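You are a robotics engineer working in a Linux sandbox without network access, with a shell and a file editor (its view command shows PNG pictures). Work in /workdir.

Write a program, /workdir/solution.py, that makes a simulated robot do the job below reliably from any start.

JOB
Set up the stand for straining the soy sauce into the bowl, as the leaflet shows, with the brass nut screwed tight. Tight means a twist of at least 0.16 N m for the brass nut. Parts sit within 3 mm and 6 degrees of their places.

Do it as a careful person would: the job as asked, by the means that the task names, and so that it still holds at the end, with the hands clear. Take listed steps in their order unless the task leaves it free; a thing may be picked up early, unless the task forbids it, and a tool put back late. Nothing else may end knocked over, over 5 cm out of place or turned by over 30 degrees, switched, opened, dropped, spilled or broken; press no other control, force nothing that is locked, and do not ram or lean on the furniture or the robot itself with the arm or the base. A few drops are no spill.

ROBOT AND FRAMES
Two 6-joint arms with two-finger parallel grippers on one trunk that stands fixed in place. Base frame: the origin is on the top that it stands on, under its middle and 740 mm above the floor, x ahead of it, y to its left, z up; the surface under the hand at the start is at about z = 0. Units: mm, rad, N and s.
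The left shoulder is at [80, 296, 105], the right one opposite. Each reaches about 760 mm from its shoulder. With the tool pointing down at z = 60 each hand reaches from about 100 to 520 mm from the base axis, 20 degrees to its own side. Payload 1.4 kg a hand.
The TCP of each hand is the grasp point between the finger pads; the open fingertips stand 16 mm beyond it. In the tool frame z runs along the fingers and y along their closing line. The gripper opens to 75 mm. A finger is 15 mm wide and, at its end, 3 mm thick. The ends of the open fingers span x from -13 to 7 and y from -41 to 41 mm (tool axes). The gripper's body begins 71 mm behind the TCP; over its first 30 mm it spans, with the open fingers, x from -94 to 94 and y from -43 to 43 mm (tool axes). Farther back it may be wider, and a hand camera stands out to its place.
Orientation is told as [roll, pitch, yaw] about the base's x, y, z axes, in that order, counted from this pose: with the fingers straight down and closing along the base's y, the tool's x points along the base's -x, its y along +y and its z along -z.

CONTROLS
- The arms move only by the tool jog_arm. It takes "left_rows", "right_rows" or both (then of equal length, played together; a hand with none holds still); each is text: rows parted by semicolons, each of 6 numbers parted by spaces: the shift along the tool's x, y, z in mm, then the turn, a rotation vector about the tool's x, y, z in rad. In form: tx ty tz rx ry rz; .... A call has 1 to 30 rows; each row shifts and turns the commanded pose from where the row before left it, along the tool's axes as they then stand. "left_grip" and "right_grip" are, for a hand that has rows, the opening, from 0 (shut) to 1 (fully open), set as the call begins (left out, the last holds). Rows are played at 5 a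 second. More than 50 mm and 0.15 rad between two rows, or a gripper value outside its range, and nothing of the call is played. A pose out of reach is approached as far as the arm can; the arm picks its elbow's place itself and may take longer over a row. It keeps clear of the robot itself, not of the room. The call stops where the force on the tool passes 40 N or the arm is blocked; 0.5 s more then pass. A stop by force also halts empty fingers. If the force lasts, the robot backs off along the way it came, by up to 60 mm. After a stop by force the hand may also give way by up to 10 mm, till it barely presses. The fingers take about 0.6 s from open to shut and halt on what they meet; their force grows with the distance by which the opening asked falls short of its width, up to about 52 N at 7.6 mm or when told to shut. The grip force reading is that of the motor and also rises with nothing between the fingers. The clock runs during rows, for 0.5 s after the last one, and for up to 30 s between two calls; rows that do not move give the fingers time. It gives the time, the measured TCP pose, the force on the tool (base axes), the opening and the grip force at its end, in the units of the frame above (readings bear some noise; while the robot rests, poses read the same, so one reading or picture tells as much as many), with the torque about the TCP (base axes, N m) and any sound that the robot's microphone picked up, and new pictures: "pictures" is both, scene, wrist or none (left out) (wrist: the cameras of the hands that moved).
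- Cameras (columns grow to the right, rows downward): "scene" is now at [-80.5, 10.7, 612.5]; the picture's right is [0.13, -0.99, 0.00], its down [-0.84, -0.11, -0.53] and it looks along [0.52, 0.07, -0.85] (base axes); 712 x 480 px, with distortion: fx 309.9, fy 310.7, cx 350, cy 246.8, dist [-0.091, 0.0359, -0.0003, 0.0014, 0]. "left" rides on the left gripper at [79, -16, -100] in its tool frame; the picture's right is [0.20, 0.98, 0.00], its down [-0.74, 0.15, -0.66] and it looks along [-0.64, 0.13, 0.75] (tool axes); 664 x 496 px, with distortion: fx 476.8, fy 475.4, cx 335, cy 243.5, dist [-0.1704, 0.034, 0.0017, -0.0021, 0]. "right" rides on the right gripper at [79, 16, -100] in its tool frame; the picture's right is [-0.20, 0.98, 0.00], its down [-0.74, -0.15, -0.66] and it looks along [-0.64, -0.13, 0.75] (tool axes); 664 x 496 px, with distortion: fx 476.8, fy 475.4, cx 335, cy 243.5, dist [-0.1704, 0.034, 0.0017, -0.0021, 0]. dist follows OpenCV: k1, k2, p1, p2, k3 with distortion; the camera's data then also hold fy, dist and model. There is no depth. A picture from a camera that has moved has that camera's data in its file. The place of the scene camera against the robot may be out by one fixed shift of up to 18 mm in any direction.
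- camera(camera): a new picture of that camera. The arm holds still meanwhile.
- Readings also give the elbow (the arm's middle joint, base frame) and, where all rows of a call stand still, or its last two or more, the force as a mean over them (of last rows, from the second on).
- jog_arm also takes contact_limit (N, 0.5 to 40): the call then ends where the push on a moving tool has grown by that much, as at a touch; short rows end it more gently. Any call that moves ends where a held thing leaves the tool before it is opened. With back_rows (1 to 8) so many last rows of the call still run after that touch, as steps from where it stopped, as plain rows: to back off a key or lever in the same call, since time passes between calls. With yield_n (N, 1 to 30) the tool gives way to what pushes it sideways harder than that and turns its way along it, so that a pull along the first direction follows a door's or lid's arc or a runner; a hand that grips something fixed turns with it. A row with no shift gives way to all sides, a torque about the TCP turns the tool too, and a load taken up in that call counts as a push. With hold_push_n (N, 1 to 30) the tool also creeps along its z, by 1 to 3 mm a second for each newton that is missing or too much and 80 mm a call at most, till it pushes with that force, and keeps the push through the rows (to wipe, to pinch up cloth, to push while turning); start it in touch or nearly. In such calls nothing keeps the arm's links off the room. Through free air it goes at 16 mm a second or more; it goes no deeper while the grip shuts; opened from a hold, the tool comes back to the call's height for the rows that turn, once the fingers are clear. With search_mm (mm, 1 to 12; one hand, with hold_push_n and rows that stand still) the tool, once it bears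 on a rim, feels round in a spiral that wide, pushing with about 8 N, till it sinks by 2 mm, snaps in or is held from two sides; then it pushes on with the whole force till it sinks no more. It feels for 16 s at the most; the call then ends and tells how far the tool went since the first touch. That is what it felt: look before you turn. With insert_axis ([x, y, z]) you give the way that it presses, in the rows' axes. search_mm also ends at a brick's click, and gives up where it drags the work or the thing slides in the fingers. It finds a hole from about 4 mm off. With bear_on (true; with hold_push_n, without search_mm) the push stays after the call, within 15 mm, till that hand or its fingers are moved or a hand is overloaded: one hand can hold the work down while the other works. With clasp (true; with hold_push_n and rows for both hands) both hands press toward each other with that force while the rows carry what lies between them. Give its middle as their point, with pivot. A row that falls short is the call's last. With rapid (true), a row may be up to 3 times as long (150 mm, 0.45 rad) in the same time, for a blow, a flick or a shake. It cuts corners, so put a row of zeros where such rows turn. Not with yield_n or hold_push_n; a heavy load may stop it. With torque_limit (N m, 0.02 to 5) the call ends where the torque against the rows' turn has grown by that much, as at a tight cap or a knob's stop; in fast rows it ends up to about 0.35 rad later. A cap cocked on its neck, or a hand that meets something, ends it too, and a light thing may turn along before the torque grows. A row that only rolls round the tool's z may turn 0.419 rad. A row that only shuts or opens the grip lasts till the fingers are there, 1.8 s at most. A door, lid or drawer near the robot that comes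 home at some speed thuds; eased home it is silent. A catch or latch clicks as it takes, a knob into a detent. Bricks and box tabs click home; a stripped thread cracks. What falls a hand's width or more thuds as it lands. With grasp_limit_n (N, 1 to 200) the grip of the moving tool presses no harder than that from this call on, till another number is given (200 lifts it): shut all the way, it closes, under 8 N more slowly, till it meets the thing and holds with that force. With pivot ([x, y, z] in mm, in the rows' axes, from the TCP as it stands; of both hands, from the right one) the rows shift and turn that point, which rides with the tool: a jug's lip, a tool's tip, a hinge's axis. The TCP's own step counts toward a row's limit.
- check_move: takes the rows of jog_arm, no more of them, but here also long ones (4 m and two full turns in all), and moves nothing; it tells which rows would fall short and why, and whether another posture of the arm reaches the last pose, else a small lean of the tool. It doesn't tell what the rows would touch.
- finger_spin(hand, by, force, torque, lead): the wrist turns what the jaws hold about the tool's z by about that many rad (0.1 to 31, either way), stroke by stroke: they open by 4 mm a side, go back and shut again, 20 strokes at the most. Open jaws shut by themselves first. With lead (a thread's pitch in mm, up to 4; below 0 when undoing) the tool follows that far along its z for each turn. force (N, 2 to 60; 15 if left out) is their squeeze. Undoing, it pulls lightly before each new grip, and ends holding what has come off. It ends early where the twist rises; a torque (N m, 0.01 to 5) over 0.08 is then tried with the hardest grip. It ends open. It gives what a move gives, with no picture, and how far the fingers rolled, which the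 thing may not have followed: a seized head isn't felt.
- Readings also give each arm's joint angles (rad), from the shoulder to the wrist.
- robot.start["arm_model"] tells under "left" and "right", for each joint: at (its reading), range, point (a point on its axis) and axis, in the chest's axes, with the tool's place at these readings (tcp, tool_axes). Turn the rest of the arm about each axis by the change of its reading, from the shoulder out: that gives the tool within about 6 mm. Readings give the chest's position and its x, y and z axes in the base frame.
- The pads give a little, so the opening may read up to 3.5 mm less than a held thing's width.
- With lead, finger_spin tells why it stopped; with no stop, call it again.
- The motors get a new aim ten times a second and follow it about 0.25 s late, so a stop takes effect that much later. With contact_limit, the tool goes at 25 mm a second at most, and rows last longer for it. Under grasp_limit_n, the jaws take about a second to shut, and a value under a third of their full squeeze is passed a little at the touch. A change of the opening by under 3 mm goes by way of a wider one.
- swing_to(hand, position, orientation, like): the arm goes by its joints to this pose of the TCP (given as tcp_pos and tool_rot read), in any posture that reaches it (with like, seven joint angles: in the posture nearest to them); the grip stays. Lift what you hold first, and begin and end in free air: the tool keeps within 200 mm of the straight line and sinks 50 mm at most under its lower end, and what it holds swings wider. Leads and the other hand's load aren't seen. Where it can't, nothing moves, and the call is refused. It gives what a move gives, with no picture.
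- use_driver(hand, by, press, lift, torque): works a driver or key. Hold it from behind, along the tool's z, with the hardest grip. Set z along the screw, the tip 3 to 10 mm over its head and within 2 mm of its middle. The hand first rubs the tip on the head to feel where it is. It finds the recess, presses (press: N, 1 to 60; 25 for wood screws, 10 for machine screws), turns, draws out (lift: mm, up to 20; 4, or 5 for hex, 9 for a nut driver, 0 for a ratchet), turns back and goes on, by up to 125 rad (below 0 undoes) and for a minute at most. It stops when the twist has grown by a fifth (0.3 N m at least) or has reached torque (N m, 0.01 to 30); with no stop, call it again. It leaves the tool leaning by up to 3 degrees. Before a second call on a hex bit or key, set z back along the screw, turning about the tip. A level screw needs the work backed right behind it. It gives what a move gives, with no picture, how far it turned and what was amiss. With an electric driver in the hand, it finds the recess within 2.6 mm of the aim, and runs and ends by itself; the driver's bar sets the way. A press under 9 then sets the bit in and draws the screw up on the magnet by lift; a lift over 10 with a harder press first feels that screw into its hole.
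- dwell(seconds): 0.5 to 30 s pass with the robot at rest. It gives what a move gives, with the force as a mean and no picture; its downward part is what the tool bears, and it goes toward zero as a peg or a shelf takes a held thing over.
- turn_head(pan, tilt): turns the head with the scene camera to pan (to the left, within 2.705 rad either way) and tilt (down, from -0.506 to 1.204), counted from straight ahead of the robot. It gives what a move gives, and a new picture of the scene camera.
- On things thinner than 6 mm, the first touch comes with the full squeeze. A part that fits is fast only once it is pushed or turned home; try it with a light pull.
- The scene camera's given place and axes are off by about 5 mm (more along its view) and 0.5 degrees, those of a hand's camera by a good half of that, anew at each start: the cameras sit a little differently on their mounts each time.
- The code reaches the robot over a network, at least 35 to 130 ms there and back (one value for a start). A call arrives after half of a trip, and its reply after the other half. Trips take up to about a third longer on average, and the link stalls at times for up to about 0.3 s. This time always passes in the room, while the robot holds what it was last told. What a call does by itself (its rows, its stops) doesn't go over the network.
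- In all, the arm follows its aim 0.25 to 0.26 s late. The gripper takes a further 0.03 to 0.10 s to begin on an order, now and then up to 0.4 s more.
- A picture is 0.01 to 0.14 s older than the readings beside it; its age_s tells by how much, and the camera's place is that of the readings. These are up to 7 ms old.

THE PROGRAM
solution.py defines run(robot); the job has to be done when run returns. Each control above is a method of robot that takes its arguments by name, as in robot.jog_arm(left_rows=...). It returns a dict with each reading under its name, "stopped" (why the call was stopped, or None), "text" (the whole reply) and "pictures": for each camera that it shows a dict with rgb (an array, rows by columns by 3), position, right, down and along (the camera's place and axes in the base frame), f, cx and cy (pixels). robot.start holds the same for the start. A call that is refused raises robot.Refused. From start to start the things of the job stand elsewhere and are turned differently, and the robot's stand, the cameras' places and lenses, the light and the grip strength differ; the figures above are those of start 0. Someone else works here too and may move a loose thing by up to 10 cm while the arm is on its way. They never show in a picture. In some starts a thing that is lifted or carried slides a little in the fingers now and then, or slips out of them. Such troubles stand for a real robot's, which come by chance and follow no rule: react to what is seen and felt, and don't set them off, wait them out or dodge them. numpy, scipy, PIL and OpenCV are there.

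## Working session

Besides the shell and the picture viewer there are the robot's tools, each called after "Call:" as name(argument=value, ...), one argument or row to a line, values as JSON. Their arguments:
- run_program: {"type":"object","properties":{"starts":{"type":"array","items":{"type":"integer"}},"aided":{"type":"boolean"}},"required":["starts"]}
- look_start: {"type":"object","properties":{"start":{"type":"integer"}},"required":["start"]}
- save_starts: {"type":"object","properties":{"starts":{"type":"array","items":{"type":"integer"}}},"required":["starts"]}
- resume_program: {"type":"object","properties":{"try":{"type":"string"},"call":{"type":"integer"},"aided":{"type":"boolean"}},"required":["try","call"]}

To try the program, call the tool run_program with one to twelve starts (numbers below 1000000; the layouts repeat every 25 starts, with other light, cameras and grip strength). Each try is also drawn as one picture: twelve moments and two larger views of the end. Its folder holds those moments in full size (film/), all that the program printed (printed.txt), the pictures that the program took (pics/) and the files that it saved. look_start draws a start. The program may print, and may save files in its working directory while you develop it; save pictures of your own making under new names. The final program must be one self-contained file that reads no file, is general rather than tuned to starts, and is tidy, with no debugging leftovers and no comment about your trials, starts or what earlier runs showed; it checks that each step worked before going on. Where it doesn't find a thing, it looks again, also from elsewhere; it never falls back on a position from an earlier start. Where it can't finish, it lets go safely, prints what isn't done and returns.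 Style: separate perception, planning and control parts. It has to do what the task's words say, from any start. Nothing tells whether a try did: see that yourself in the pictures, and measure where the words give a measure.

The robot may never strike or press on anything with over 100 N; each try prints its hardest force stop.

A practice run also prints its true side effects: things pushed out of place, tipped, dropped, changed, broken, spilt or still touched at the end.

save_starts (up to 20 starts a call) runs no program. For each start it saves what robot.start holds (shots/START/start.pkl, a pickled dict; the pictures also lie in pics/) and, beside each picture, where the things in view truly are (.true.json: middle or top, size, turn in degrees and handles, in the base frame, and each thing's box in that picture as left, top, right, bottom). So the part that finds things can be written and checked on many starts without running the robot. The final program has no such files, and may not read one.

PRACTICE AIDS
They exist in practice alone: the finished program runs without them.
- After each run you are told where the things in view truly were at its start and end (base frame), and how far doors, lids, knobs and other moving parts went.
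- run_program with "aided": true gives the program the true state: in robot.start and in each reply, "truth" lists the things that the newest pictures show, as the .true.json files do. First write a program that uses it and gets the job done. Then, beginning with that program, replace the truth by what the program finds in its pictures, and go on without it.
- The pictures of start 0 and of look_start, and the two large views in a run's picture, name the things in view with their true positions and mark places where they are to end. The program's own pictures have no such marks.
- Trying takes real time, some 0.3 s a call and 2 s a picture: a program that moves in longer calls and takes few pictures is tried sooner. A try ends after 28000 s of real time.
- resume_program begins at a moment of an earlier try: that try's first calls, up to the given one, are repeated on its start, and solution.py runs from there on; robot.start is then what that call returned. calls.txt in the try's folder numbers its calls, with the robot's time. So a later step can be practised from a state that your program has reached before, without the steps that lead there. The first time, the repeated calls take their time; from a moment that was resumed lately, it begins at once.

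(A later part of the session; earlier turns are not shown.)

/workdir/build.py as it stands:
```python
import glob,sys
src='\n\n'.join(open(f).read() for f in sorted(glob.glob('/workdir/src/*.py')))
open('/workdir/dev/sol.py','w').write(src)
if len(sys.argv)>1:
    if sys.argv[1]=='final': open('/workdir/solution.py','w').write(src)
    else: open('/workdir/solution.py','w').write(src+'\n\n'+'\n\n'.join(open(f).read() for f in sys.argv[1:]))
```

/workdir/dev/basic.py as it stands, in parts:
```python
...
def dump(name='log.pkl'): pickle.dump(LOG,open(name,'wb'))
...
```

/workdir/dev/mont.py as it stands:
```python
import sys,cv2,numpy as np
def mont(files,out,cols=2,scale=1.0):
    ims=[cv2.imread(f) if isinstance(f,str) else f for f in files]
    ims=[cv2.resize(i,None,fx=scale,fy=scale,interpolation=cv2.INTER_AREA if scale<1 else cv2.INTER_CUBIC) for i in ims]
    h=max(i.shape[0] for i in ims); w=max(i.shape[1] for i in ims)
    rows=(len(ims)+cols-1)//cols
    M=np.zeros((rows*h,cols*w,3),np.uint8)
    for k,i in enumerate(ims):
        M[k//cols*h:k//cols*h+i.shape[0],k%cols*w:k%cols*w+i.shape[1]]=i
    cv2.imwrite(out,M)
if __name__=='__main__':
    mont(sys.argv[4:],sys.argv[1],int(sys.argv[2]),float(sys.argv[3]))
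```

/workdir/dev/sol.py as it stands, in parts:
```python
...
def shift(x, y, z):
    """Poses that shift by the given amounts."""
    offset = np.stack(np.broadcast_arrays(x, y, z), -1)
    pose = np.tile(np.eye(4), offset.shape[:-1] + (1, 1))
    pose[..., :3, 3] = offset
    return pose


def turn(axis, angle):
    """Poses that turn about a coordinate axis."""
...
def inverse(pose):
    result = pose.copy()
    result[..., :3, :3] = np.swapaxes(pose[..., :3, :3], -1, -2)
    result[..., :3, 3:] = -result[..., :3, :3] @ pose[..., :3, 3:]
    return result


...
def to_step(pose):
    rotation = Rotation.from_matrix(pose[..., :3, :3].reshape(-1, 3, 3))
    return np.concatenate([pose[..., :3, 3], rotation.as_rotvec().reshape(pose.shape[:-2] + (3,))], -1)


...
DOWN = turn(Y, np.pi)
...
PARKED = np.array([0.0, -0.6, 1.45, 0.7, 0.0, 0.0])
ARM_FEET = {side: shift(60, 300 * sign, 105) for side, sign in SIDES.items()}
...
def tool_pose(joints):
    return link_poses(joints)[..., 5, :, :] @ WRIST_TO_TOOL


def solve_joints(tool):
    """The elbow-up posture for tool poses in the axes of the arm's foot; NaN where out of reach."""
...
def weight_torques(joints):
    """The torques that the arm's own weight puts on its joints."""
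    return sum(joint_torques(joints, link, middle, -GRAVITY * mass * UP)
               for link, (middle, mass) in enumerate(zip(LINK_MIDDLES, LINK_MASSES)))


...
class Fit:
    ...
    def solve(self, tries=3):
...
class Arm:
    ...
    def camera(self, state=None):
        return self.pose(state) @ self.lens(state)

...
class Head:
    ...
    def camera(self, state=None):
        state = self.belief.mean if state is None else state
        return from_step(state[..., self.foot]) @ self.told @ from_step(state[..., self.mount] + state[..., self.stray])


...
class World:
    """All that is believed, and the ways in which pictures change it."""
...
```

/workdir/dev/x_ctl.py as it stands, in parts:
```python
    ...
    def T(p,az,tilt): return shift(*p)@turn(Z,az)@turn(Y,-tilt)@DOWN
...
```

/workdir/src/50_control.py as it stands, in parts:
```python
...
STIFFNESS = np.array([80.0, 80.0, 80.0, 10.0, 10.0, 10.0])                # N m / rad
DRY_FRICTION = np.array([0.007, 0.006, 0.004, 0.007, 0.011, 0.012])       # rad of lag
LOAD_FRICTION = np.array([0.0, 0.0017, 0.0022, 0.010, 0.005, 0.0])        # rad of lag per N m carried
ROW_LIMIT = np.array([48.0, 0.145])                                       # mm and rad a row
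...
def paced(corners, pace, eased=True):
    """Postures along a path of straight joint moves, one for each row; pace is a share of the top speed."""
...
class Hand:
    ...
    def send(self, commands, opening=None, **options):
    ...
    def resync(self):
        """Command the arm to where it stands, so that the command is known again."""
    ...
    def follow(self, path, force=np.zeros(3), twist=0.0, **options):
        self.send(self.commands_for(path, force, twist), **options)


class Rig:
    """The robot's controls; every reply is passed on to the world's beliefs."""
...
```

```bash
cd /workdir/dev; cat > t_fr2.py <<'E'
from tru import *
import sys
np.set_printoptions(precision=1)
for f in sorted(glob.glob(f'/workdir/runs/{sys.argv[1]}_*/ctl.pkl')):
    L=pickle.load(open(f,'rb')); print(f)
    for tag in ('far','down','small','dwell'):
        E=[e for e in L if e['tag']==tag]
        d=np.array([np.r_[tool_pose(e['q'])[:3,3]-tool_pose(e['target'])[:3,3],1e3*to_step(inverse(tool_pose(e['target']))@tool_pose(e['q']))[3:]] for e in E]); j=np.array([(e['q']-e['target'])*1e3 for e in E]); w=np.array([e['way'] for e in E])
        print(tag,'cart mean',d.mean(0),'sd',d.std(0),'| joint over',(j*w).mean(0),'sd',(j*w).std(0))
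    E=[e for e in L if e['tag'] in('far','down')]
    c,q,b=[np.array([e[k] for e in E]) for k in('cmd','q','before')]; tau=weight_torques(q)
    for j in range(6):
        k=abs(q-b)[:,j]>.006; sg=np.sign(q-b)[k,j]; A=np.c_[sg,sg*abs(tau[k,j])*(0<j<5),np.ones(k.sum())]; y=(c-q)[k,j]*1e3
        x=np.linalg.solve(A.T@A+1e-3*np.eye(3),A.T@y); print('  ',j+1,k.sum(),x,'rms',np.std(y-A@x).round(1),'tau',tau[k,j].min().round(2),tau[k,j].max().round(2))
for e in L[:19]: print(f"{e['tag']:6}",'want',(e['target']-e['before'])*1e3,'err',(e['q']-e['target'])*1e3,'lag',(e['cmd']-e['q'])*1e3,tool_pose(e['q'])[:3,3]-tool_pose(e['target'])[:3,3])
E
python3 t_fr2.py 013
```

```text
/workdir/runs/013_start0/ctl.pkl
far cart mean [-0.3 -0.2 -1.8 -0.5  3.4 -1.5] sd [0.5 0.7 0.7 3.2 3.1 5.2] | joint over [ 0.  -1.9 -4.5 -3.5 -2.2 -4.7] sd [2.4 2.5 7.1 4.2 3.9 3.3]
down cart mean [-0.8 -0.2 -2.4 -0.3 10.3  0.2] sd [0.6 0.8 0.9 5.  3.2 4.4] | joint over [ 1.  -4.6  0.8 -6.3  0.3  0.2] sd [2.1 2.9 3.6 3.5 3.1 2.1]
small cart mean [-0.3 -0.1 -1.5 -0.3  3.   0.1] sd [0.7 0.8 1.  2.6 3.2 3.1] | joint over [ 1.  -1.2 -1.6  0.7  0.9  0.3] sd [2.1 2.8 5.1 3.  2.2 2.5]
dwell cart mean [-0.6 -0.  -1.5 -0.8  4.5 -0.3] sd [0.8 0.7 1.  2.6 2.6 3. ] | joint over [ 1.1 -1.1 -1.   0.6  1.2  0.6] sd [2.  3.  5.  2.3 2.6 2.2]
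   1 18 [6.  0.  0.9] rms 2.6 tau 0.0 0.0
   2 51 [ 7.7  2.  -0.9] rms 2.8 tau 2.16 6.86
   3 70 [31.7 -2.2 -4.2] rms 3.5 tau 4.75 6.06
   4 70 [20.1  2.7 -0.4] rms 3.7 tau 0.7 1.29
   5 21 [ 9.  22.6 -0.4] rms 4.5 tau -0.31 0.3
   6 21 [14.3  0.   1.1] rms 4.2 tau -0.0 0.0
/workdir/runs/013_start26/ctl.pkl
far cart mean [-0.2  0.1 -1.8 -1.8  5.2 -1.1] sd [0.9 1.1 0.8 3.  2.5 5.8] | joint over [ 1.9 -0.6 -2.8 -0.7 -3.7 -3.7] sd [3.8 3.  5.9 3.7 2.9 5. ]
down cart mean [-0.8 -0.2 -1.5  0.2  7.9  0. ] sd [0.8 0.9 1.2 4.5 3.8 3.9] | joint over [ 2.6 -3.9 -1.6 -7.   1.2  0.2] sd [1.8 3.9 5.9 4.6 2.3 2.2]
small cart mean [-0.4 -0.1 -1.5  0.   3.7  1.1] sd [0.8 1.  1.1 2.8 3.7 3. ] | joint over [ 1.   0.2 -1.8  0.9  1.3 -0.3] sd [2.8 2.8 5.2 3.1 2.7 2.6]
dwell cart mean [-0.4 -0.3 -1.6 -0.3  4.9  1.7] sd [0.9 0.8 0.9 3.  2.9 2.3] | joint over [ 1.4  1.4 -0.8  1.2  1.4 -0.6] sd [2.8 2.8 4.1 3.1 2.9 2.6]
   1 43 [ 4.1  0.  -0.1] rms 2.7 tau 0.0 0.0
   2 55 [ 4.8  2.3 -2.3] rms 3.4 tau 2.14 6.91
   3 70 [49.1 -5.6 -0.7] rms 5.3 tau 4.74 6.06
   4 70 [19.2  1.7 -3.1] rms 4.7 tau 0.7 1.29
   5 23 [11.1 12.1 -0.8] rms 4.2 tau -0.31 0.3
   6 20 [13.9  0.   0.8] rms 5.1 tau -0.0 0.0
/workdir/runs/013_start28/ctl.pkl
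far cart mean [-0.6  0.1 -1.8 -1.3  5.5 -1. ] sd [0.8 0.9 1.1 5.2 3.7 4.7] | joint over [-0.3 -1.9 -3.6 -1.1 -6.  -2.7] sd [1.8 1.9 7.5 4.2 2.6 3.8]
down cart mean [-0.6 -0.1 -2.7  0.1 10.2 -0.2] sd [0.7 0.8 1.1 3.9 3.2 4.1] | joint over [ 1.4 -4.6  2.3 -4.5 -0.7  0.6] sd [1.8 2.7 4.5 4.  2.  2.5]
small cart mean [-0.3 -0.2 -1.6  0.   3.8 -0. ] sd [0.9 0.7 1.  2.4 3.6 3.1] | joint over [ 0.5 -1.  -1.5  1.9 -0.7  1.4] sd [2.4 3.4 5.5 3.1 2.1 2.5]
dwell cart mean [-0.4 -0.3 -1.8  0.6  5.2 -0.2] sd [0.9 0.7 1.1 2.3 4.1 3.3] | joint over [ 2.  -0.6 -0.6  1.7  0.5  2.9] sd [1.7 3.2 4.6 2.5 2.6 2.4]
   1 26 [5.7 0.  0. ] rms 2.3 tau 0.0 0.0
   2 49 [ 7.7  2.  -0.6] rms 2.3 tau 2.19 6.83
   3 70 [17.7  0.2 -4.9] rms 4.5 tau 4.75 6.06
   4 69 [21.1 -0.7 -1.3] rms 3.8 tau 0.7 1.29
   5 20 [13.9 17.2  0.8] rms 3.6 tau -0.31 0.3
   6 20 [13.1  0.  -0.1] rms 4.1 tau -0.0 0.0
far    want [ 228.6  406.9  262.7  402.7 -633.6  811.9] err [-0.6  0.1  1.3  0.3  9.6 -5.9] lag [  7.6  12.5  14.6  15.7 -22.1  17.9] [-0.4  1.1 -1.1]
down   want [  0.6 -10.2  47.7 -39.3  -9.6   5.9] err [ 1.4  8.2 -2.7  8.3  5.6  1.1] lag [  5.6 -20.8  18.8 -24.3 -18.1  10.9] [-0.4  1.2 -2.4]
down   want [ -1.4 -16.8  50.2 -47.1  -5.6  -1.1] err [3.4 4.8 0.8 5.1 2.6 1.1] lag [  3.6 -17.4  15.4 -21.1 -15.1  10.9] [-0.7  1.3 -2.2]
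down   want [ -3.4  -8.6  22.3 -24.5  -2.6  -1.1] err [-2.6  5.6 -0.3  5.5  2.6 -0.9] lag [ -4.4 -18.1  16.6 -21.5 -15.1 -11.1] [-0.6 -0.5 -2.1]
down   want [  2.6  -9.   23.1 -24.9  -2.6   0.9] err [ 3.4  7.  -2.1  6.9  0.6  3.1] lag [  3.6 -19.5  18.4 -22.9 -13.1   8.9] [-0.4  1.1 -1.8]
small  want [ 3.8 -1.3 -8.7  2.8 -4.1  4.8] err [-3.8  1.3  1.7  1.2  4.1  2.2] lag [ 10.8 -13.9 -17.9  14.8 -16.7   9.8] [-0.4 -0.5 -1.3]
small  want [-2.8 -8.4  8.2 -8.1 -0.9 -9.4] err [-3.2 -0.6  4.8 -3.9  0.9 -3.6] lag [ -3.8 -11.9  11.5 -12.1 -13.4  -8.4] [-0.2 -1.  -1.2]
small  want [-10.6  -4.4   1.6  -6.3   5.9 -11.3] err [ 0.6  2.4  3.4 -4.7 -2.9 -2.7] lag [ -7.6 -14.8  12.9 -11.4  15.4  -9.3] [ 0.5 -0.2 -1.2]
dwell  want [-0.6 -2.4 -3.4  4.7  2.9  2.7] err [-1.4  2.4  5.4 -6.7 -0.9 -3.7] lag [ -5.6 -14.8  10.9  -9.4  13.4  -8.3] [ 0.6 -0.5 -1.8]
far    want [ -753.4    65.6  -259.6   353.9  1224.2 -1776.4] err [ 3.4 -0.6  2.6 -0.9 -7.2  2.4] lag [-10.4  13.2 -17.9  15.1  19.7 -14.4] [-0.4  0.1 -1. ]
down   want [ -3.4 -12.2  50.  -38.8   7.2  -2.4] err [ 3.4  8.2 -5.   8.8 -6.2  1.4] lag [-10.4 -20.7  20.4 -23.   18.7 -13.4] [-0.4  0.2 -1.5]
down   want [ -3.4 -19.4  55.6 -48.2   6.2  -1.4] err [ 3.4  2.4  0.4 10.2 -6.2 -0.6] lag [-10.4 -14.9  15.2 -24.4  18.7 -11.4] [-1.9  1.1 -1.7]
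down   want [ -3.4  -7.5  24.2 -29.7   6.2   0.6] err [-0.6  3.5  1.8  8.7 -6.2 -4.6] lag [ -6.4 -16.   13.9 -22.9  18.7  -7.4] [-2.  -0.2 -2.3]
down   want [  0.6  -8.2  22.4 -28.2   6.2   4.6] err [-3.6  0.2  2.6  5.2 -2.2 -2.6] lag [ -3.4 -12.7  13.2 -19.4  14.7  14.6] [-1.8 -0.5 -1.3]
small  want [  7.1   2.1   0.3 -12.7   1.    6.5] err [-2.1 -0.1  8.7 -1.3 -1.  -1.5] lag [  9.1  12.6   7.1 -12.9  13.5  13.5] [-1.2 -0.1 -2.6]
small  want [-3.4 -1.6 -9.   6.8  2.9 -4.7] err [-3.6 -0.4  7.   4.2  0.1 -5.3] lag [ -3.4 -12.  -22.7  10.   12.4  -6.7] [-2.  -0.  -2.2]
small  want [-0.8 -3.1 -3.5 -1.2  1.4  0.3] err [-2.2  3.1  1.5  2.2 -1.4 -7.3] lag [ -4.8 -15.5 -17.2 -16.4  14.   -4.7] [-0.5 -0.8 -1.5]
dwell  want [ 2.2 -3.1 -1.5 -2.2  1.4  7.3] err [-2.2  3.1  1.5  2.2 -1.4 -7.3] lag [ -4.8 -15.5 -17.2 -16.4  14.   -4.7] [-0.5 -0.8 -1.5]
far    want [ 833.5 -110.5   25.9 -399.1 -673.4 1065.2] err [-1.5  0.5  5.1  0.1  7.4 -7.2] lag [  8.5 -12.3  11.6 -20.1 -18.6  19.2] [-0.6  0.3 -2.2]
```

```bash
cd /workdir/dev; cat > t_fr3.py <<'E'
from tru import *
np.set_printoptions(precision=2)
E=[e for f in glob.glob('/workdir/runs/013_*/ctl.pkl') for e in pickle.load(open(f,'rb')) if e['tag'] in('far','down','small')]
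c,q,b,w=[np.array([e[k] for e in E]) for k in('cmd','q','before','way')]; tau=weight_torques(q)
for j in range(6):
  for nm,k in (('all',(q-b)[:,j]*w[:,j]>.003),('big',(q-b)[:,j]*w[:,j]>.1),('mid',((q-b)[:,j]*w[:,j]>.003)&(abs(q-b)[:,j]<.1))):
    sg=w[k,j]; A=np.c_[sg,sg*abs(tau[k,j])*(j in(1,4)),tau[k,j]*(0<j<5)]; y=(c-q)[k,j]*1e3
    x=np.linalg.solve(A.T@A+1e-3*np.eye(3),A.T@y); print('  ',j+1,nm,k.sum(),(sg>0).sum(),x,'rms',np.std(y-A@x).round(1))
E
python3 t_fr3.py
```

```text
   1 all 241 108 [5.27 0.   0.  ] rms 2.3
   1 big 39 24 [6.47 0.   0.  ] rms 3.0
   1 mid 202 84 [5.03 0.   0.  ] rms 2.1
   2 all 256 64 [ 7.    1.87 -0.33] rms 3.4
   2 big 36 23 [8.95 1.34 0.12] rms 2.7
   2 mid 220 41 [ 7.27  1.73 -0.44] rms 3.4
   3 all 287 222 [18.33  0.   -0.62] rms 4.7
   3 big 39 12 [18.35  0.   -0.88] rms 4.5
   3 mid 248 210 [17.91  0.   -0.53] rms 4.7
   4 all 315 73 [19.6   0.   -1.41] rms 5.0
   4 big 36 24 [20.05  0.    0.49] rms 3.7
   4 mid 279 49 [19.12  0.   -1.96] rms 5.0
   5 all 173 88 [ 10.21   6.45 -10.67] rms 3.4
   5 big 36 18 [ 15.59 -12.63 -21.56] rms 3.1
   5 mid 137 70 [ 9.08  7.4  -6.68] rms 2.5
   6 all 192 82 [11.88  0.    0.  ] rms 3.6
   6 big 42 21 [15.68  0.    0.  ] rms 3.9
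   6 mid 150 61 [10.82  0.    0.  ] rms 2.6
```

```bash
cd /workdir; python3 - <<'E'
s=open('src/50_control.py').read()
s=s.replace("np.array([0.007, 0.006, 0.004, 0.007, 0.011, 0.012])  ","np.array([0.0053, 0.007, 0.008, 0.009, 0.010, 0.012]) ").replace("[0.0, 0.0017, 0.0022, 0.010, 0.005, 0.0]","[0.0, 0.0018, 0.0019, 0.010, 0.006, 0.0]")
open('src/50_control.py','w').write(s)
E
cat > dev/x_play.py <<'E'
import pickle
def run(robot):
    W=World(); R=Rig(robot,W); f=open('play.pkl','wb')
    for h in R.hands.values():
        h.resync(); q=h.arm.joints; h.follow(paced([q,q-[0,.6,0,0,0,0],PARKED],.9))
    h=R.hands['right']
    q0=solve_joints(inverse(ARM_FEET['right'])@shift(300,-40,170)@turn(Z,.75)@turn(Y,-.2)@DOWN); print(q0,weight_torques(q0))
    h.follow(paced([h.arm.joints,q0],.8))
    for d in ([1,0,0,2,0,0],[0,1,0,0,2,0],[0,0,1,0,0,2]):
        d=np.array(d)*1e-3; big=2.2 if d[0]==0 else 1
        d[1:3]*=big*.8
        h.send(np.array([q0-d*40]*2))
        for k in list(range(-12,21,4))+list(range(16,-21,-4))+list(range(-16,9,4)):
            h.send(np.array([q0+d*k]*2)); r=robot.camera(camera='right')
            pickle.dump(dict(d=d,k=k,cmd=h.command,q=h.arm.joints,pic=r['pictures']['right'],rep={a:b for a,b in R.reply.items() if a!='pictures'}),f); f.flush()
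E
python3 build.py dev/x_play.py
```

```text
(no output)
```

Call:
run_program(
  starts=[0,25],
)

```text
start 0: the program ran to its end; ended at 98 s after 164 calls; force stops 0; side effects: none; picture: runs/014_start0/film.png
truly, at the start (base frame, mm): catch bowl middle [133.0, -111.0, 21.0], turned -105.0 degrees; square post middle [450.0, 235.0, 113.0], turned -90.0 degrees; ring arm middle [359.0, 466.0, 29.0], turned 22.0 degrees; steel funnel middle [465.0, -66.0, 47.0], turned 143.0 degrees; gauze disc middle [451.0, -296.0, 24.0], turned 18.0 degrees; red spacer middle [496.0, 170.0, 10.0], turned -70.0 degrees; ring arm middle [363.0, 315.0, 30.0], turned -90.0 degrees; strainer cup middle [280.0, -116.0, 30.0], turned 90.0 degrees; seed basket middle [240.0, -355.0, 17.0], turned -18.0 degrees; brass nut middle [240.0, 325.0, 17.0], turned 39.0 degrees; teal t-shirt middle [437.0, -435.0, 41.0]; blue board middle [365.0, -180.0, 16.0], turned -90.0 degrees; green board middle [365.0, 320.0, 17.0], turned -90.0 degrees; washing tub middle [445.0, -440.0, 35.0], turned 0.0 degrees; slate base middle [360.0, 70.0, 30.0], turned -90.0 degrees; blue straining cloth middle [591.0, 332.0, 15.0]
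truly, at the end (base frame, mm): catch bowl middle [133.0, -111.0, 21.0], turned -105.0 degrees; square post middle [450.0, 235.0, 113.0], turned -90.0 degrees; ring arm middle [359.0, 466.0, 29.0], turned 22.0 degrees; steel funnel middle [465.0, -66.0, 47.0], turned 143.0 degrees; gauze disc middle [451.0, -296.0, 24.0], turned 18.0 degrees; red spacer middle [496.0, 170.0, 10.0], turned -70.0 degrees; ring arm middle [363.0, 315.0, 30.0], turned -90.0 degrees; strainer cup middle [280.0, -116.0, 30.0], turned 90.0 degrees; seed basket middle [240.0, -355.0, 17.0], turned -18.0 degrees; brass nut middle [240.0, 325.0, 17.0], turned 39.0 degrees; slate base middle [360.0, 70.0, 30.0], turned -90.0 degrees; blue board middle [365.0, -180.0, 16.0], turned -90.0 degrees; straining stand leaflet middle [620.0, -120.0, 133.0], turned -90.0 degrees; green board middle [365.0, 320.0, 17.0], turned -90.0 degrees; teal t-shirt middle [437.0, -435.0, 41.0]
[ 0.82328998  0.32372914  1.25125931  1.36712695 -0.01454795  0.07183413] [0.00000000e+00 7.71565954e+00 5.12468596e+00 5.09164249e-01
 6.82624198e-03 3.37507799e-17]

start 25: the program ran to its end; ended at 104 s after 164 calls; force stops 0; side effects: none; picture: runs/014_start25/film.png
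truly, at the start (base frame, mm): catch bowl middle [133.0, -111.0, 21.0], turned -105.0 degrees; square post middle [450.0, 235.0, 113.0], turned -90.0 degrees; ring arm middle [359.0, 466.0, 29.0], turned 22.0 degrees; steel funnel middle [465.0, -66.0, 47.0], turned 143.0 degrees; gauze disc middle [451.0, -296.0, 24.0], turned 18.0 degrees; red spacer middle [496.0, 170.0, 10.0], turned -70.0 degrees; ring arm middle [363.0, 315.0, 30.0], turned -90.0 degrees; strainer cup middle [280.0, -116.0, 30.0], turned 90.0 degrees; seed basket middle [240.0, -355.0, 17.0], turned -18.0 degrees; brass nut middle [240.0, 325.0, 17.0], turned 39.0 degrees; teal t-shirt middle [437.0, -435.0, 41.0]; blue board middle [365.0, -180.0, 16.0], turned -90.0 degrees; green board middle [365.0, 320.0, 17.0], turned -90.0 degrees; washing tub middle [445.0, -440.0, 35.0], turned 0.0 degrees; slate base middle [360.0, 70.0, 30.0], turned -90.0 degrees; blue straining cloth middle [591.0, 332.0, 15.0]
truly, at the end (base frame, mm): catch bowl middle [133.0, -111.0, 21.0], turned -105.0 degrees; square post middle [450.0, 235.0, 113.0], turned -90.0 degrees; ring arm middle [359.0, 466.0, 29.0], turned 22.0 degrees; steel funnel middle [465.0, -66.0, 47.0], turned 143.0 degrees; gauze disc middle [451.0, -296.0, 24.0], turned 18.0 degrees; red spacer middle [496.0, 170.0, 10.0], turned -70.0 degrees; ring arm middle [363.0, 315.0, 30.0], turned -90.0 degrees; strainer cup middle [280.0, -116.0, 30.0], turned 90.0 degrees; seed basket middle [240.0, -355.0, 17.0], turned -18.0 degrees; brass nut middle [240.0, 325.0, 17.0], turned 39.0 degrees; slate base middle [360.0, 70.0, 30.0], turned -90.0 degrees; blue board middle [365.0, -180.0, 16.0], turned -90.0 degrees; straining stand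 leaflet middle [620.0, -120.0, 133.0], turned -90.0 degrees; green board middle [365.0, 320.0, 17.0], turned -90.0 degrees; teal t-shirt middle [437.0, -435.0, 41.0]
[ 0.82328998  0.32372914  1.25125931  1.36712695 -0.01454795  0.07183413] [0.00000000e+00 7.71565954e+00 5.12468596e+00 5.09164249e-01
 6.82624198e-03 3.37507799e-17]
```

```bash
cd /workdir && ls src dev runs | head -100 && wc -l src/*.py && cat src/00_head.py src/10_geometry.py src/20_robot.py
```

```text
dev:
ba.py
ba0.pkl
ba1.pkl
basic.py
d.py
err.py
err2.py
fing.pkl
fing.py
k0.py
leaf.py
load0.py
mont.py
shapes.py
sol.py
t_col.py
t_ekf.py
t_find.py
t_find2.py
t_fr.py
t_fr2.py
t_fr3.py
t_kin.py
tru.py
vis.py
x_ctl.py
x_play.py

runs:
002_start1
004_start0
005_start0
006_start0
007_start0
008_start0
009_start0
010_start0
011_start0
011_start1
011_start10
011_start11
011_start2
011_start3
011_start4
011_start5
011_start6
011_start7
011_start8
011_start9
012_start12
012_start13
012_start14
012_start15
012_start16
012_start18
012_start19
012_start20
012_start21
012_start22
012_start23
012_start24
013_start0
013_start26
013_start28
014_start0
014_start25

src:
00_head.py
10_geometry.py
20_robot.py
25_kit.py
30_view.py
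32_fit.py
34_belief.py
36_world.py
38_find.py
50_control.py
   20 src/00_head.py
  253 src/10_geometry.py
  125 src/20_robot.py
  133 src/25_kit.py
  146 src/30_view.py
  126 src/32_fit.py
  150 src/34_belief.py
  110 src/36_world.py
  160 src/38_find.py
  106 src/50_control.py
 1329 total
"""Set up the straining stand as its leaflet shows.

Units are mm, rad, N and s; poses are 4 x 4 matrices.  The file has these parts:

  models      geometry, the shapes of the kit and the robot's own build
  perception  finds things by fitting their outlines to pictures, and learns
              from the same fits where the arms and cameras truly are
  planning    grips, regrasps, viewpoints and collision-free paths
  control     moves the soft, rubbing joints to where a plan wants them
  the job     the leaflet's steps, each checked before the next begins
"""
import heapq
import itertools
from dataclasses import dataclass, field
from functools import cached_property, lru_cache

import cv2
import numpy as np
from scipy.spatial import ConvexHull
from scipy.spatial.transform import Rotation
# =============================================================================
# Models: geometry
# =============================================================================

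X, Y, Z = 0, 1, 2
UP = np.array([0.0, 0.0, 1.0])


class Setback(Exception):
    """Something did not go as planned; the caller may look again and retry."""


def shift(x, y, z):
    """Poses that shift by the given amounts."""
    offset = np.stack(np.broadcast_arrays(x, y, z), -1)
    pose = np.tile(np.eye(4), offset.shape[:-1] + (1, 1))
    pose[..., :3, 3] = offset
    return pose


def turn(axis, angle):
    """Poses that turn about a coordinate axis."""
    i, j = (axis + 1) % 3, (axis + 2) % 3
    pose = np.tile(np.eye(4), np.shape(angle) + (1, 1))
    pose[..., i, i] = pose[..., j, j] = np.cos(angle)
    pose[..., j, i] = np.sin(angle)
    pose[..., i, j] = -np.sin(angle)
    return pose


def circle(count):
    """Evenly spaced turns about z."""
    return turn(Z, np.arange(count) * 2 * np.pi / count)


def products(*factors):
    """Every product of one pose from each factor, as a flat array."""
    result = np.eye(4)[None]
    for factor in factors:
        result = (result[:, None] @ np.reshape(factor, (1, -1, 4, 4))).reshape(-1, 4, 4)
    return result


def inverse(pose):
    result = pose.copy()
    result[..., :3, :3] = np.swapaxes(pose[..., :3, :3], -1, -2)
    result[..., :3, 3:] = -result[..., :3, :3] @ pose[..., :3, 3:]
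    return result


def apply(pose, points):
    """Points (n x 3) as carried by one pose or by each of many."""
    return points @ np.swapaxes(pose[..., :3, :3], -1, -2) + pose[..., None, :3, 3]


def from_step(step):
    """The pose for a step: a shift and a rotation vector."""
    step = np.asarray(step, float)
    pose = shift(step[..., 0], step[..., 1], step[..., 2])
    rotation = Rotation.from_rotvec(step[..., 3:].reshape(-1, 3))
    pose[..., :3, :3] = rotation.as_matrix().reshape(step.shape[:-1] + (3, 3))
    return pose


def to_step(pose):
    rotation = Rotation.from_matrix(pose[..., :3, :3].reshape(-1, 3, 3))
    return np.concatenate([pose[..., :3, 3], rotation.as_rotvec().reshape(pose.shape[:-2] + (3,))], -1)


def adjoint(pose):
    """Carries a small step from a pose's own axes to the axes it is given in."""
    result = np.zeros((6, 6))
    result[:3, :3] = result[3:, 3:] = pose[:3, :3]
    result[:3, 3:] = np.cross(pose[:3, 3], pose[:3, :3].T).T
    return result


def norm(vectors):
    return np.linalg.norm(vectors, axis=-1)


def unit(vectors):
    return vectors / np.maximum(norm(vectors), 1e-12)[..., None]


def tilt_of(pose):
    """The angle between a pose's z and the vertical."""
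    return np.arccos(np.clip(pose[..., 2, 2], -1, 1))


def spread(shift_sd, turn_sd):
    """The covariance of a step with these standard deviations."""
    return np.diag(np.r_[np.broadcast_to(shift_sd, 3), np.broadcast_to(turn_sd, 3)] ** 2.0)


def segment_distance(points, start, end):
    """Distance of points from line segments (broadcast against each other)."""
    along = end - start
    share = ((points - start) * along).sum(-1) / np.maximum((along * along).sum(-1), 1e-9)
    return norm(points - start - np.clip(share, 0, 1)[..., None] * along)


class Piece:
    """A closed triangle mesh with a colour and, if it is an obstacle, a distance function."""

    def __init__(self, vertices, faces, colour=None, distance=None):
        self.vertices, self.faces, self.colour, self.distance = vertices, faces, colour, distance

    def moved(self, pose):
        back = inverse(pose)
        return Piece(apply(pose, self.vertices), self.faces, self.colour,
                     lambda points: self.distance(apply(back, points)))


def skin(rings):
    """Vertices and faces that join a closed series of counter-clockwise rings."""
    vertices, index = np.unique(np.round(np.reshape(rings, (-1, 3)), 6) + 0.0, axis=0, return_inverse=True)
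    a = index.reshape(np.shape(rings)[:2])
    b, c, d = np.roll(a, -1, 1), np.roll(a, (-1, -1), (0, 1)), np.roll(a, -1, 0)
    faces = np.stack([a, b, c, a, c, d], -1).reshape(-1, 3)
    return vertices, faces[(faces != np.roll(faces, 1, 1)).all(1)]


def lathe(profile, colour=None, sides=40):
    """A solid of revolution from a counter-clockwise (radius, height) loop; square with 4 sides."""
    profile = np.array(profile, float)
    angles = (np.arange(sides) + 0.5) * 2 * np.pi / sides
    corner = np.sqrt(2) if sides == 4 else 1.0
    rings = [np.c_[r * corner * np.cos(angles), r * corner * np.sin(angles), np.full(sides, z)] for r, z in profile]

    low, high, cell = np.array([0, profile[:, 1].min() - 40]), profile.max(0) + 40, 0.5
    grid = np.stack(np.meshgrid(*[np.arange(a, b, cell) for a, b in zip(low, high)], indexing="ij"), -1)
    edges = [(a, b) for a, b in zip(profile, np.roll(profile, -1, 0)) if a[0] or b[0]]
    table = np.min([segment_distance(grid, a, b) for a, b in edges], 0)
    inside = np.zeros(table.shape, np.uint8)
    cv2.fillPoly(inside, [np.round((profile - low) / cell)[:, ::-1].astype(np.int32)], 1)
    table[inside > 0] *= -1

    def distance(points):
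        radius = np.abs(points[:, :2]).max(1) if sides == 4 else np.hypot(points[:, 0], points[:, 1])
        index = np.clip((np.c_[radius, points[:, 2]] - low) / cell + 0.5, 0, np.array(table.shape) - 1).astype(int)
        return table[index[:, 0], index[:, 1]]

    return Piece(*skin(rings), colour, distance)


def tube(outer, inner, bottom, top, colour=None, sides=40):
    return lathe([(inner, bottom), (outer, bottom), (outer, top), (inner, top)], colour, sides)


def box(low, high, colour=None):
    middle, half = np.add(low, high) / 2, np.subtract(high, low) / 2
    corners = np.array([(1, 1), (-1, 1), (-1, -1), (1, -1)])
    rings = [middle + half * np.c_[corners * size, np.full(4, z)] for size, z in [(0, -1), (1, -1), (1, 1), (0, 1)]]

    def distance(points):
        beyond = np.abs(points - middle) - half
        return norm(np.maximum(beyond, 0)) + np.minimum(beyond.max(1), 0)

    return Piece(*skin(rings), colour, distance)


def wire(start, end, height, radius):
    """A level piece of round wire between two points of the x-y plane."""
    a, b = np.r_[start, height], np.r_[end, height]
    side = unit(np.cross(UP, b - a))
    angles = np.arange(12)[:, None] * np.pi / 6
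    ring = radius * (np.cos(angles) * side + np.sin(angles) * UP)
    return Piece(*skin([a + 0 * ring, a + ring, b + ring, b + 0 * ring]), None,
                 lambda points: segment_distance(points, a, b) - radius)


class Solid:
    """A rigid shape made of pieces: its outline for the cameras, its bulk for the planner."""

    def __init__(self, *pieces):
        self.pieces = pieces
        starts = np.cumsum([0] + [len(piece.vertices) for piece in pieces])
        self.vertices = np.vstack([piece.vertices for piece in pieces])
        self.faces = np.vstack([piece.faces + start for piece, start in zip(pieces, starts)])
        self.colours = np.concatenate([[piece.colour or ""] * len(piece.faces) for piece in pieces])
        corners = self.vertices[self.faces]
        crossed = np.cross(corners[:, 1] - corners[:, 0], corners[:, 2] - corners[:, 0])
        self.normals, self.areas = unit(crossed), norm(crossed) / 2
        ends = np.sort(np.stack([self.faces, np.roll(self.faces, -1, 1)], -1).reshape(-1, 2), 1)
        order = np.lexsort(ends.T)
        neighbours = (order // 3).reshape(-1, 2)
        flatness = (self.normals[neighbours[:, 0]] * self.normals[neighbours[:, 1]]).sum(1)
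        bent = flatness < 0.99999
        self.edges, self.neighbours, self.creased = ends[order[::2]][bent], neighbours[bent], flatness[bent] < 0.8
        self.low, self.high = self.vertices.min(0), self.vertices.max(0)
        self.corners = np.array(list(itertools.product(*zip(self.low, self.high))))
        self.middle = (self.low + self.high) / 2
        self.radius = norm(self.vertices - self.middle).max()

    def distance(self, points):
        """Signed distance of points, in the solid's own axes, from its surface."""
        return np.min([piece.distance(points) for piece in self.pieces], 0)

    def scatter(self, count):
        """Points spread evenly over the surface, and the faces they lie on."""
        faces = np.searchsorted(np.cumsum(self.areas), (np.arange(count) + 0.5) * self.areas.sum() / count)
        weights = np.random.default_rng(0).dirichlet(np.ones(3), count)
        return (self.vertices[self.faces[faces]] * weights[..., None]).sum(1), faces

    @cached_property
    def patches(self):
        """Sample points of the coloured faces: places, normals, colours and the area each stands for."""
        points, faces = self.scatter(300)
        keep = self.colours[faces] != ""
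        return points[keep], self.normals[faces[keep]], self.colours[faces[keep]], self.areas.sum() / 300

    @cached_property
    def cloud(self):
        """Some hundred surface points that stand for the solid when it is carried."""
        points = np.vstack([self.vertices, self.scatter(2000)[0]])
        chosen, nearest = [0], norm(points - points[0])
        while len(chosen) < 140:
            chosen.append(nearest.argmax())
            nearest = np.minimum(nearest, norm(points - points[chosen[-1]]))
        return points[chosen]

    def facing(self, eye):
        """Which faces look toward a point given in the solid's axes."""
        return ((eye - self.vertices[self.faces[:, 0]]) * self.normals).sum(1) > 0

    def hides(self, pose, points):
        """Which points lie behind the solid; pose and points are in a camera's axes."""
        middle = apply(pose, self.middle[None])[0]
        hidden = segment_distance(middle, np.zeros(3), points) < self.radius
        if hidden.any():
            corners = apply(pose, self.vertices)[self.faces[self.facing(inverse(pose)[:3, 3])]]
            duals = np.cross(np.roll(corners, -1, 1), np.roll(corners, -2, 1))
            volumes = (duals[:, 0] * corners[:, 0]).sum(1)
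            duals = (duals[abs(volumes) > 1e-3] / volumes[abs(volumes) > 1e-3, None, None]).astype(np.float32)
            rays = points[hidden].astype(np.float32)
            a, b, c = (rays @ duals[:, i].T for i in range(3))
            behind = a + b + c > 1 + 0.4 / norm(rays)[:, None]
            hidden[hidden] = ((a >= 0) & (b >= 0) & (c >= 0) & behind).any(1)
        return hidden

    def outline(self, pose, angle_step, creases=True):
        """Points and directions, in the solid's axes, along the contours that a camera would see."""
        facing = self.facing(inverse(pose)[:3, 3])[self.neighbours]
        edges = self.edges[(facing[:, 0] != facing[:, 1]) | (self.creased & facing[:, 0] & creases)]
        ends = apply(pose, self.vertices)[edges]
        middles = ends.mean(1)
        lengths = norm(np.cross(ends[:, 1] - ends[:, 0], unit(middles))) / np.maximum(norm(middles), 60) / angle_step
        total = np.cumsum(lengths)
        marks = np.arange(0.5, lengths.sum())
        index = np.searchsorted(total, marks)
        start, end = self.vertices[edges[index, 0]], self.vertices[edges[index, 1]]
        return end - (end - start) * ((total[index] - marks) / lengths[index])[:, None], unit(end - start)
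# =============================================================================
# Models: the robot
# =============================================================================

SIDES = {"left": 1, "right": -1}
FULL_OPENING = 75.0
DOWN = turn(Y, np.pi)

UPPER_ARM, FOREARM, FOREARM_RISE, WRIST, SHOULDER = 264.0, 245.0, 60.0, 74.0, 20.0
JOINT_AXES = [Z, Y, Y, Y, Z, X]
JOINT_PLACES = [np.eye(4), shift(SHOULDER, 0, 0), shift(0, 0, UPPER_ARM) @ turn(Y, -np.pi / 2),
                shift(FOREARM, 0, FOREARM_RISE), shift(WRIST, 0, 0), np.eye(4)]
WRIST_TO_TOOL = turn(Y, np.pi / 2) @ shift(44, 0, 166.3)
JOINT_LOW = np.array([-2.58, -1.535, 0.035, -1.535, -1.535, -2.059])
JOINT_HIGH = np.array([2.58, 2.059, 3.054, 1.535, 1.535, 2.059])
LINK_MASSES = np.array([0.1, 1.47, 0.98, 0.47, 0.36, 0.6])
LINK_MIDDLES = np.array([(0, 0, 0), (0, 0, 132), (122, 0, 55), (55, 0, 50), (35, 0, 0), (85, 0, -5)], float)
GRAVITY = 9.81
PARKED = np.array([0.0, -0.6, 1.45, 0.7, 0.0, 0.0])

ARM_FEET = {side: shift(60, 300 * sign, 105) for side, sign in SIDES.items()}
FOOT_PLATE = np.array([42, 104])
CAMERA_MOUNTS = {"left": from_step([78.8, -16.4, -100.1, -0.5995, -0.4880, 1.3035]),
                 "right": from_step([78.8, 16.4, -100.1, -0.5150, -0.6324, 1.6897])}

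# Cross-sections of a finger in tool axes: z, front x, back x, inner y, outer y (from the pad's plane).
FINGER = np.array([(15.8, 6.4, -2.8, 0.2, 2.4), (14.8, 6.8, -4.9, 0.1, 2.9), (0.0, 6.7, -18.5, 0.3, 5.5),
                   (-11.9, 6.9, -29.2, 1.0, 7.6), (-25.0, 7.0, -41.0, 1.75, 12.9), (-38.0, 7.2, -53.2, 2.6, 18.3),
                   (-53.8, 6.4, -92.2, 3.2, 25.3), (-62.0, 7.7, -94.0, 3.2, 25.0)])

# Spheres that enclose the arm's links: link, centre, radius.
ARM_SPHERES = ([(0, (0, 0, -80), 45), (0, (0, 0, -40), 45), (0, (20, 0, 0), 52)]
               + [(1, (0, 0, z), 42) for z in (60, 110, 160, 210)] + [(2, (0, 0, 0), 55), (2, (20, 0, 50), 52)]
               + [(2, (x, 0, 58), 38) for x in (70, 115, 160, 205)]
               + [(3, (0, 0, 0), 48), (3, (35, 0, 40), 45), (3, (74, 0, 48), 45), (4, (0, 0, 0), 42)])
# Capsules for the robot's fixed parts: two ends and a radius.
MAST = [((0, 0, 0), (0, 0, 10), 52), ((0, 0, 0), (-60, 0, 560), 36), ((-60, 0, 590), (-60, 0, 640), 90)]


def read_joints(reply, side):
    """The six joint angles of an arm, each about its link's own axis."""
    q, sign = reply[side + "_joint angles"], SIDES[side]
    return np.array([-sign * q[0], q[1], q[3], q[4], sign * (q[5] - np.pi / 2), -sign * q[6]])


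def read_tool(reply, side):
    pose = shift(*reply[side + "_tcp_pos"])
    pose[:3, :3] = Rotation.from_euler("xyz", reply[side + "_tool_rot"]).as_matrix()
    return pose @ DOWN


def link_poses(joints):
    """The poses of the six links in the axes of the arm's foot, for one posture or many."""
    poses = [np.eye(4)]
    for index, (axis, place) in enumerate(zip(JOINT_AXES, JOINT_PLACES)):
        poses.append(poses[-1] @ place @ turn(axis, joints[..., index]))
    return np.stack(poses[1:], -3)


def tool_pose(joints):
    return link_poses(joints)[..., 5, :, :] @ WRIST_TO_TOOL


def solve_joints(tool):
    """The elbow-up posture for tool poses in the axes of the arm's foot; NaN where out of reach."""
    wrist = tool @ inverse(WRIST_TO_TOOL)
    yaw = np.arctan2(wrist[..., 1, 3], wrist[..., 0, 3])
    local = turn(Z, -yaw) @ wrist
    pitch = np.arctan2(-local[..., 2, 0], local[..., 0, 0])
    out = local[..., 0, 3] - SHOULDER - WRIST * np.cos(pitch)
    up = local[..., 2, 3] + WRIST * np.sin(pitch)
    lower = np.hypot(FOREARM, FOREARM_RISE)
    cosine = (out ** 2 + up ** 2 - UPPER_ARM ** 2 - lower ** 2) / (2 * UPPER_ARM * lower)
    bend = np.arccos(np.where(abs(cosine) < 1, cosine, np.nan))
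    shoulder = np.arctan2(out, up) - np.arctan2(lower * np.sin(bend), UPPER_ARM + lower * np.cos(bend))
    elbow = bend + np.arctan2(FOREARM_RISE, FOREARM)
    return np.stack([yaw, shoulder, elbow, pitch - shoulder - elbow + np.pi / 2,
                     np.arcsin(np.clip(local[..., 1, 0], -1, 1)), np.arctan2(-local[..., 1, 2], local[..., 1, 1])], -1)


def joint_torques(joints, link, point, force):
    """The torques (N m) that a force at a point of a link puts on the joints."""
    links = link_poses(joints)
    axes = np.stack([links[..., index, :3, axis] for index, axis in enumerate(JOINT_AXES)], -2)
    levers = apply(links[..., link, :, :], np.reshape(point, (1, 3))) - links[..., :3, 3]
    return (np.cross(levers, force) * axes).sum(-1) * (np.arange(6) <= link) / 1000


def weight_torques(joints):
    """The torques that the arm's own weight puts on its joints."""
    return sum(joint_torques(joints, link, middle, -GRAVITY * mass * UP)
               for link, (middle, mass) in enumerate(zip(LINK_MIDDLES, LINK_MASSES)))


def tool_torques(joints, point, force):
    """The joint torques for a force (base axes) at a point given in tool axes."""
    return joint_torques(joints, 5, apply(WRIST_TO_TOOL, np.reshape(point, (1, 3))), force)


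def finger_solid(opening):
    """Both fingers as the hand's camera sees them."""
    rings = [[(back, outer, z), (front, outer, z), (front, inner, z), (back, inner, z)]
             for z, front, back, inner, outer in FINGER]
    caps = [np.tile(np.mean(rings[i], 0), (4, 1)) for i in (0, -1)]
    vertices, faces = skin(np.array([caps[0], *rings, caps[1]]) + (0, opening / 2, 0))
    return Solid(Piece(vertices, faces), Piece(vertices * (1, -1, 1), faces[:, ::-1]))


@lru_cache(maxsize=None)
def hand_spheres(side, opening):
    """Spheres (centres in tool axes, radii) that cover a hand; the radii include a safety gap."""
    finger = []
    for z in (16, 12, 7, 1, -6, -14, -22, -30, -38, -46, -54, -62):
        front, back, inner, outer = (np.interp(-z, -FINGER[:, 0], FINGER[:, i]) for i in range(1, 5))
        back -= 8 * np.exp(-((z + 42) / 12) ** 2)
        layers = np.linspace(inner, outer, 2 if z > -30 else 3) + opening / 2
        across = np.linspace(back, front, 3 + int((front - back) / 14))
        finger += [(x, y, z, np.interp(-z, (0, 60), (0, 2.5))) for x in across for y in layers
                   if y in layers[[0, -1]] or x in across[[0, -1]]]
    rack = [(x, y, -75, 13) for x in np.linspace(-88, 0, 7) for y in np.linspace(-36, 36, 5)]
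    rack += [(x, y * (opening / 2 + 15), -70, 12) for x in np.linspace(-88, 0, 6) for y in (-1, 1)]
    body = [(-44, 0, -105, 38), (-44, 0, -135, 38), (-88, 10, -92, 22), (-88, -10, -92, 22)]
    body += [(x, -x / 5 * SIDES[side], -104, 12) for x in (0, 20, 40, 60)] + [(81, -17 * SIDES[side], -101, 25)]
    spheres = np.vstack([finger, np.multiply(finger, (1, -1, 1, 1)), rack, body])
    return spheres[:, :3], spheres[:, 3]
```

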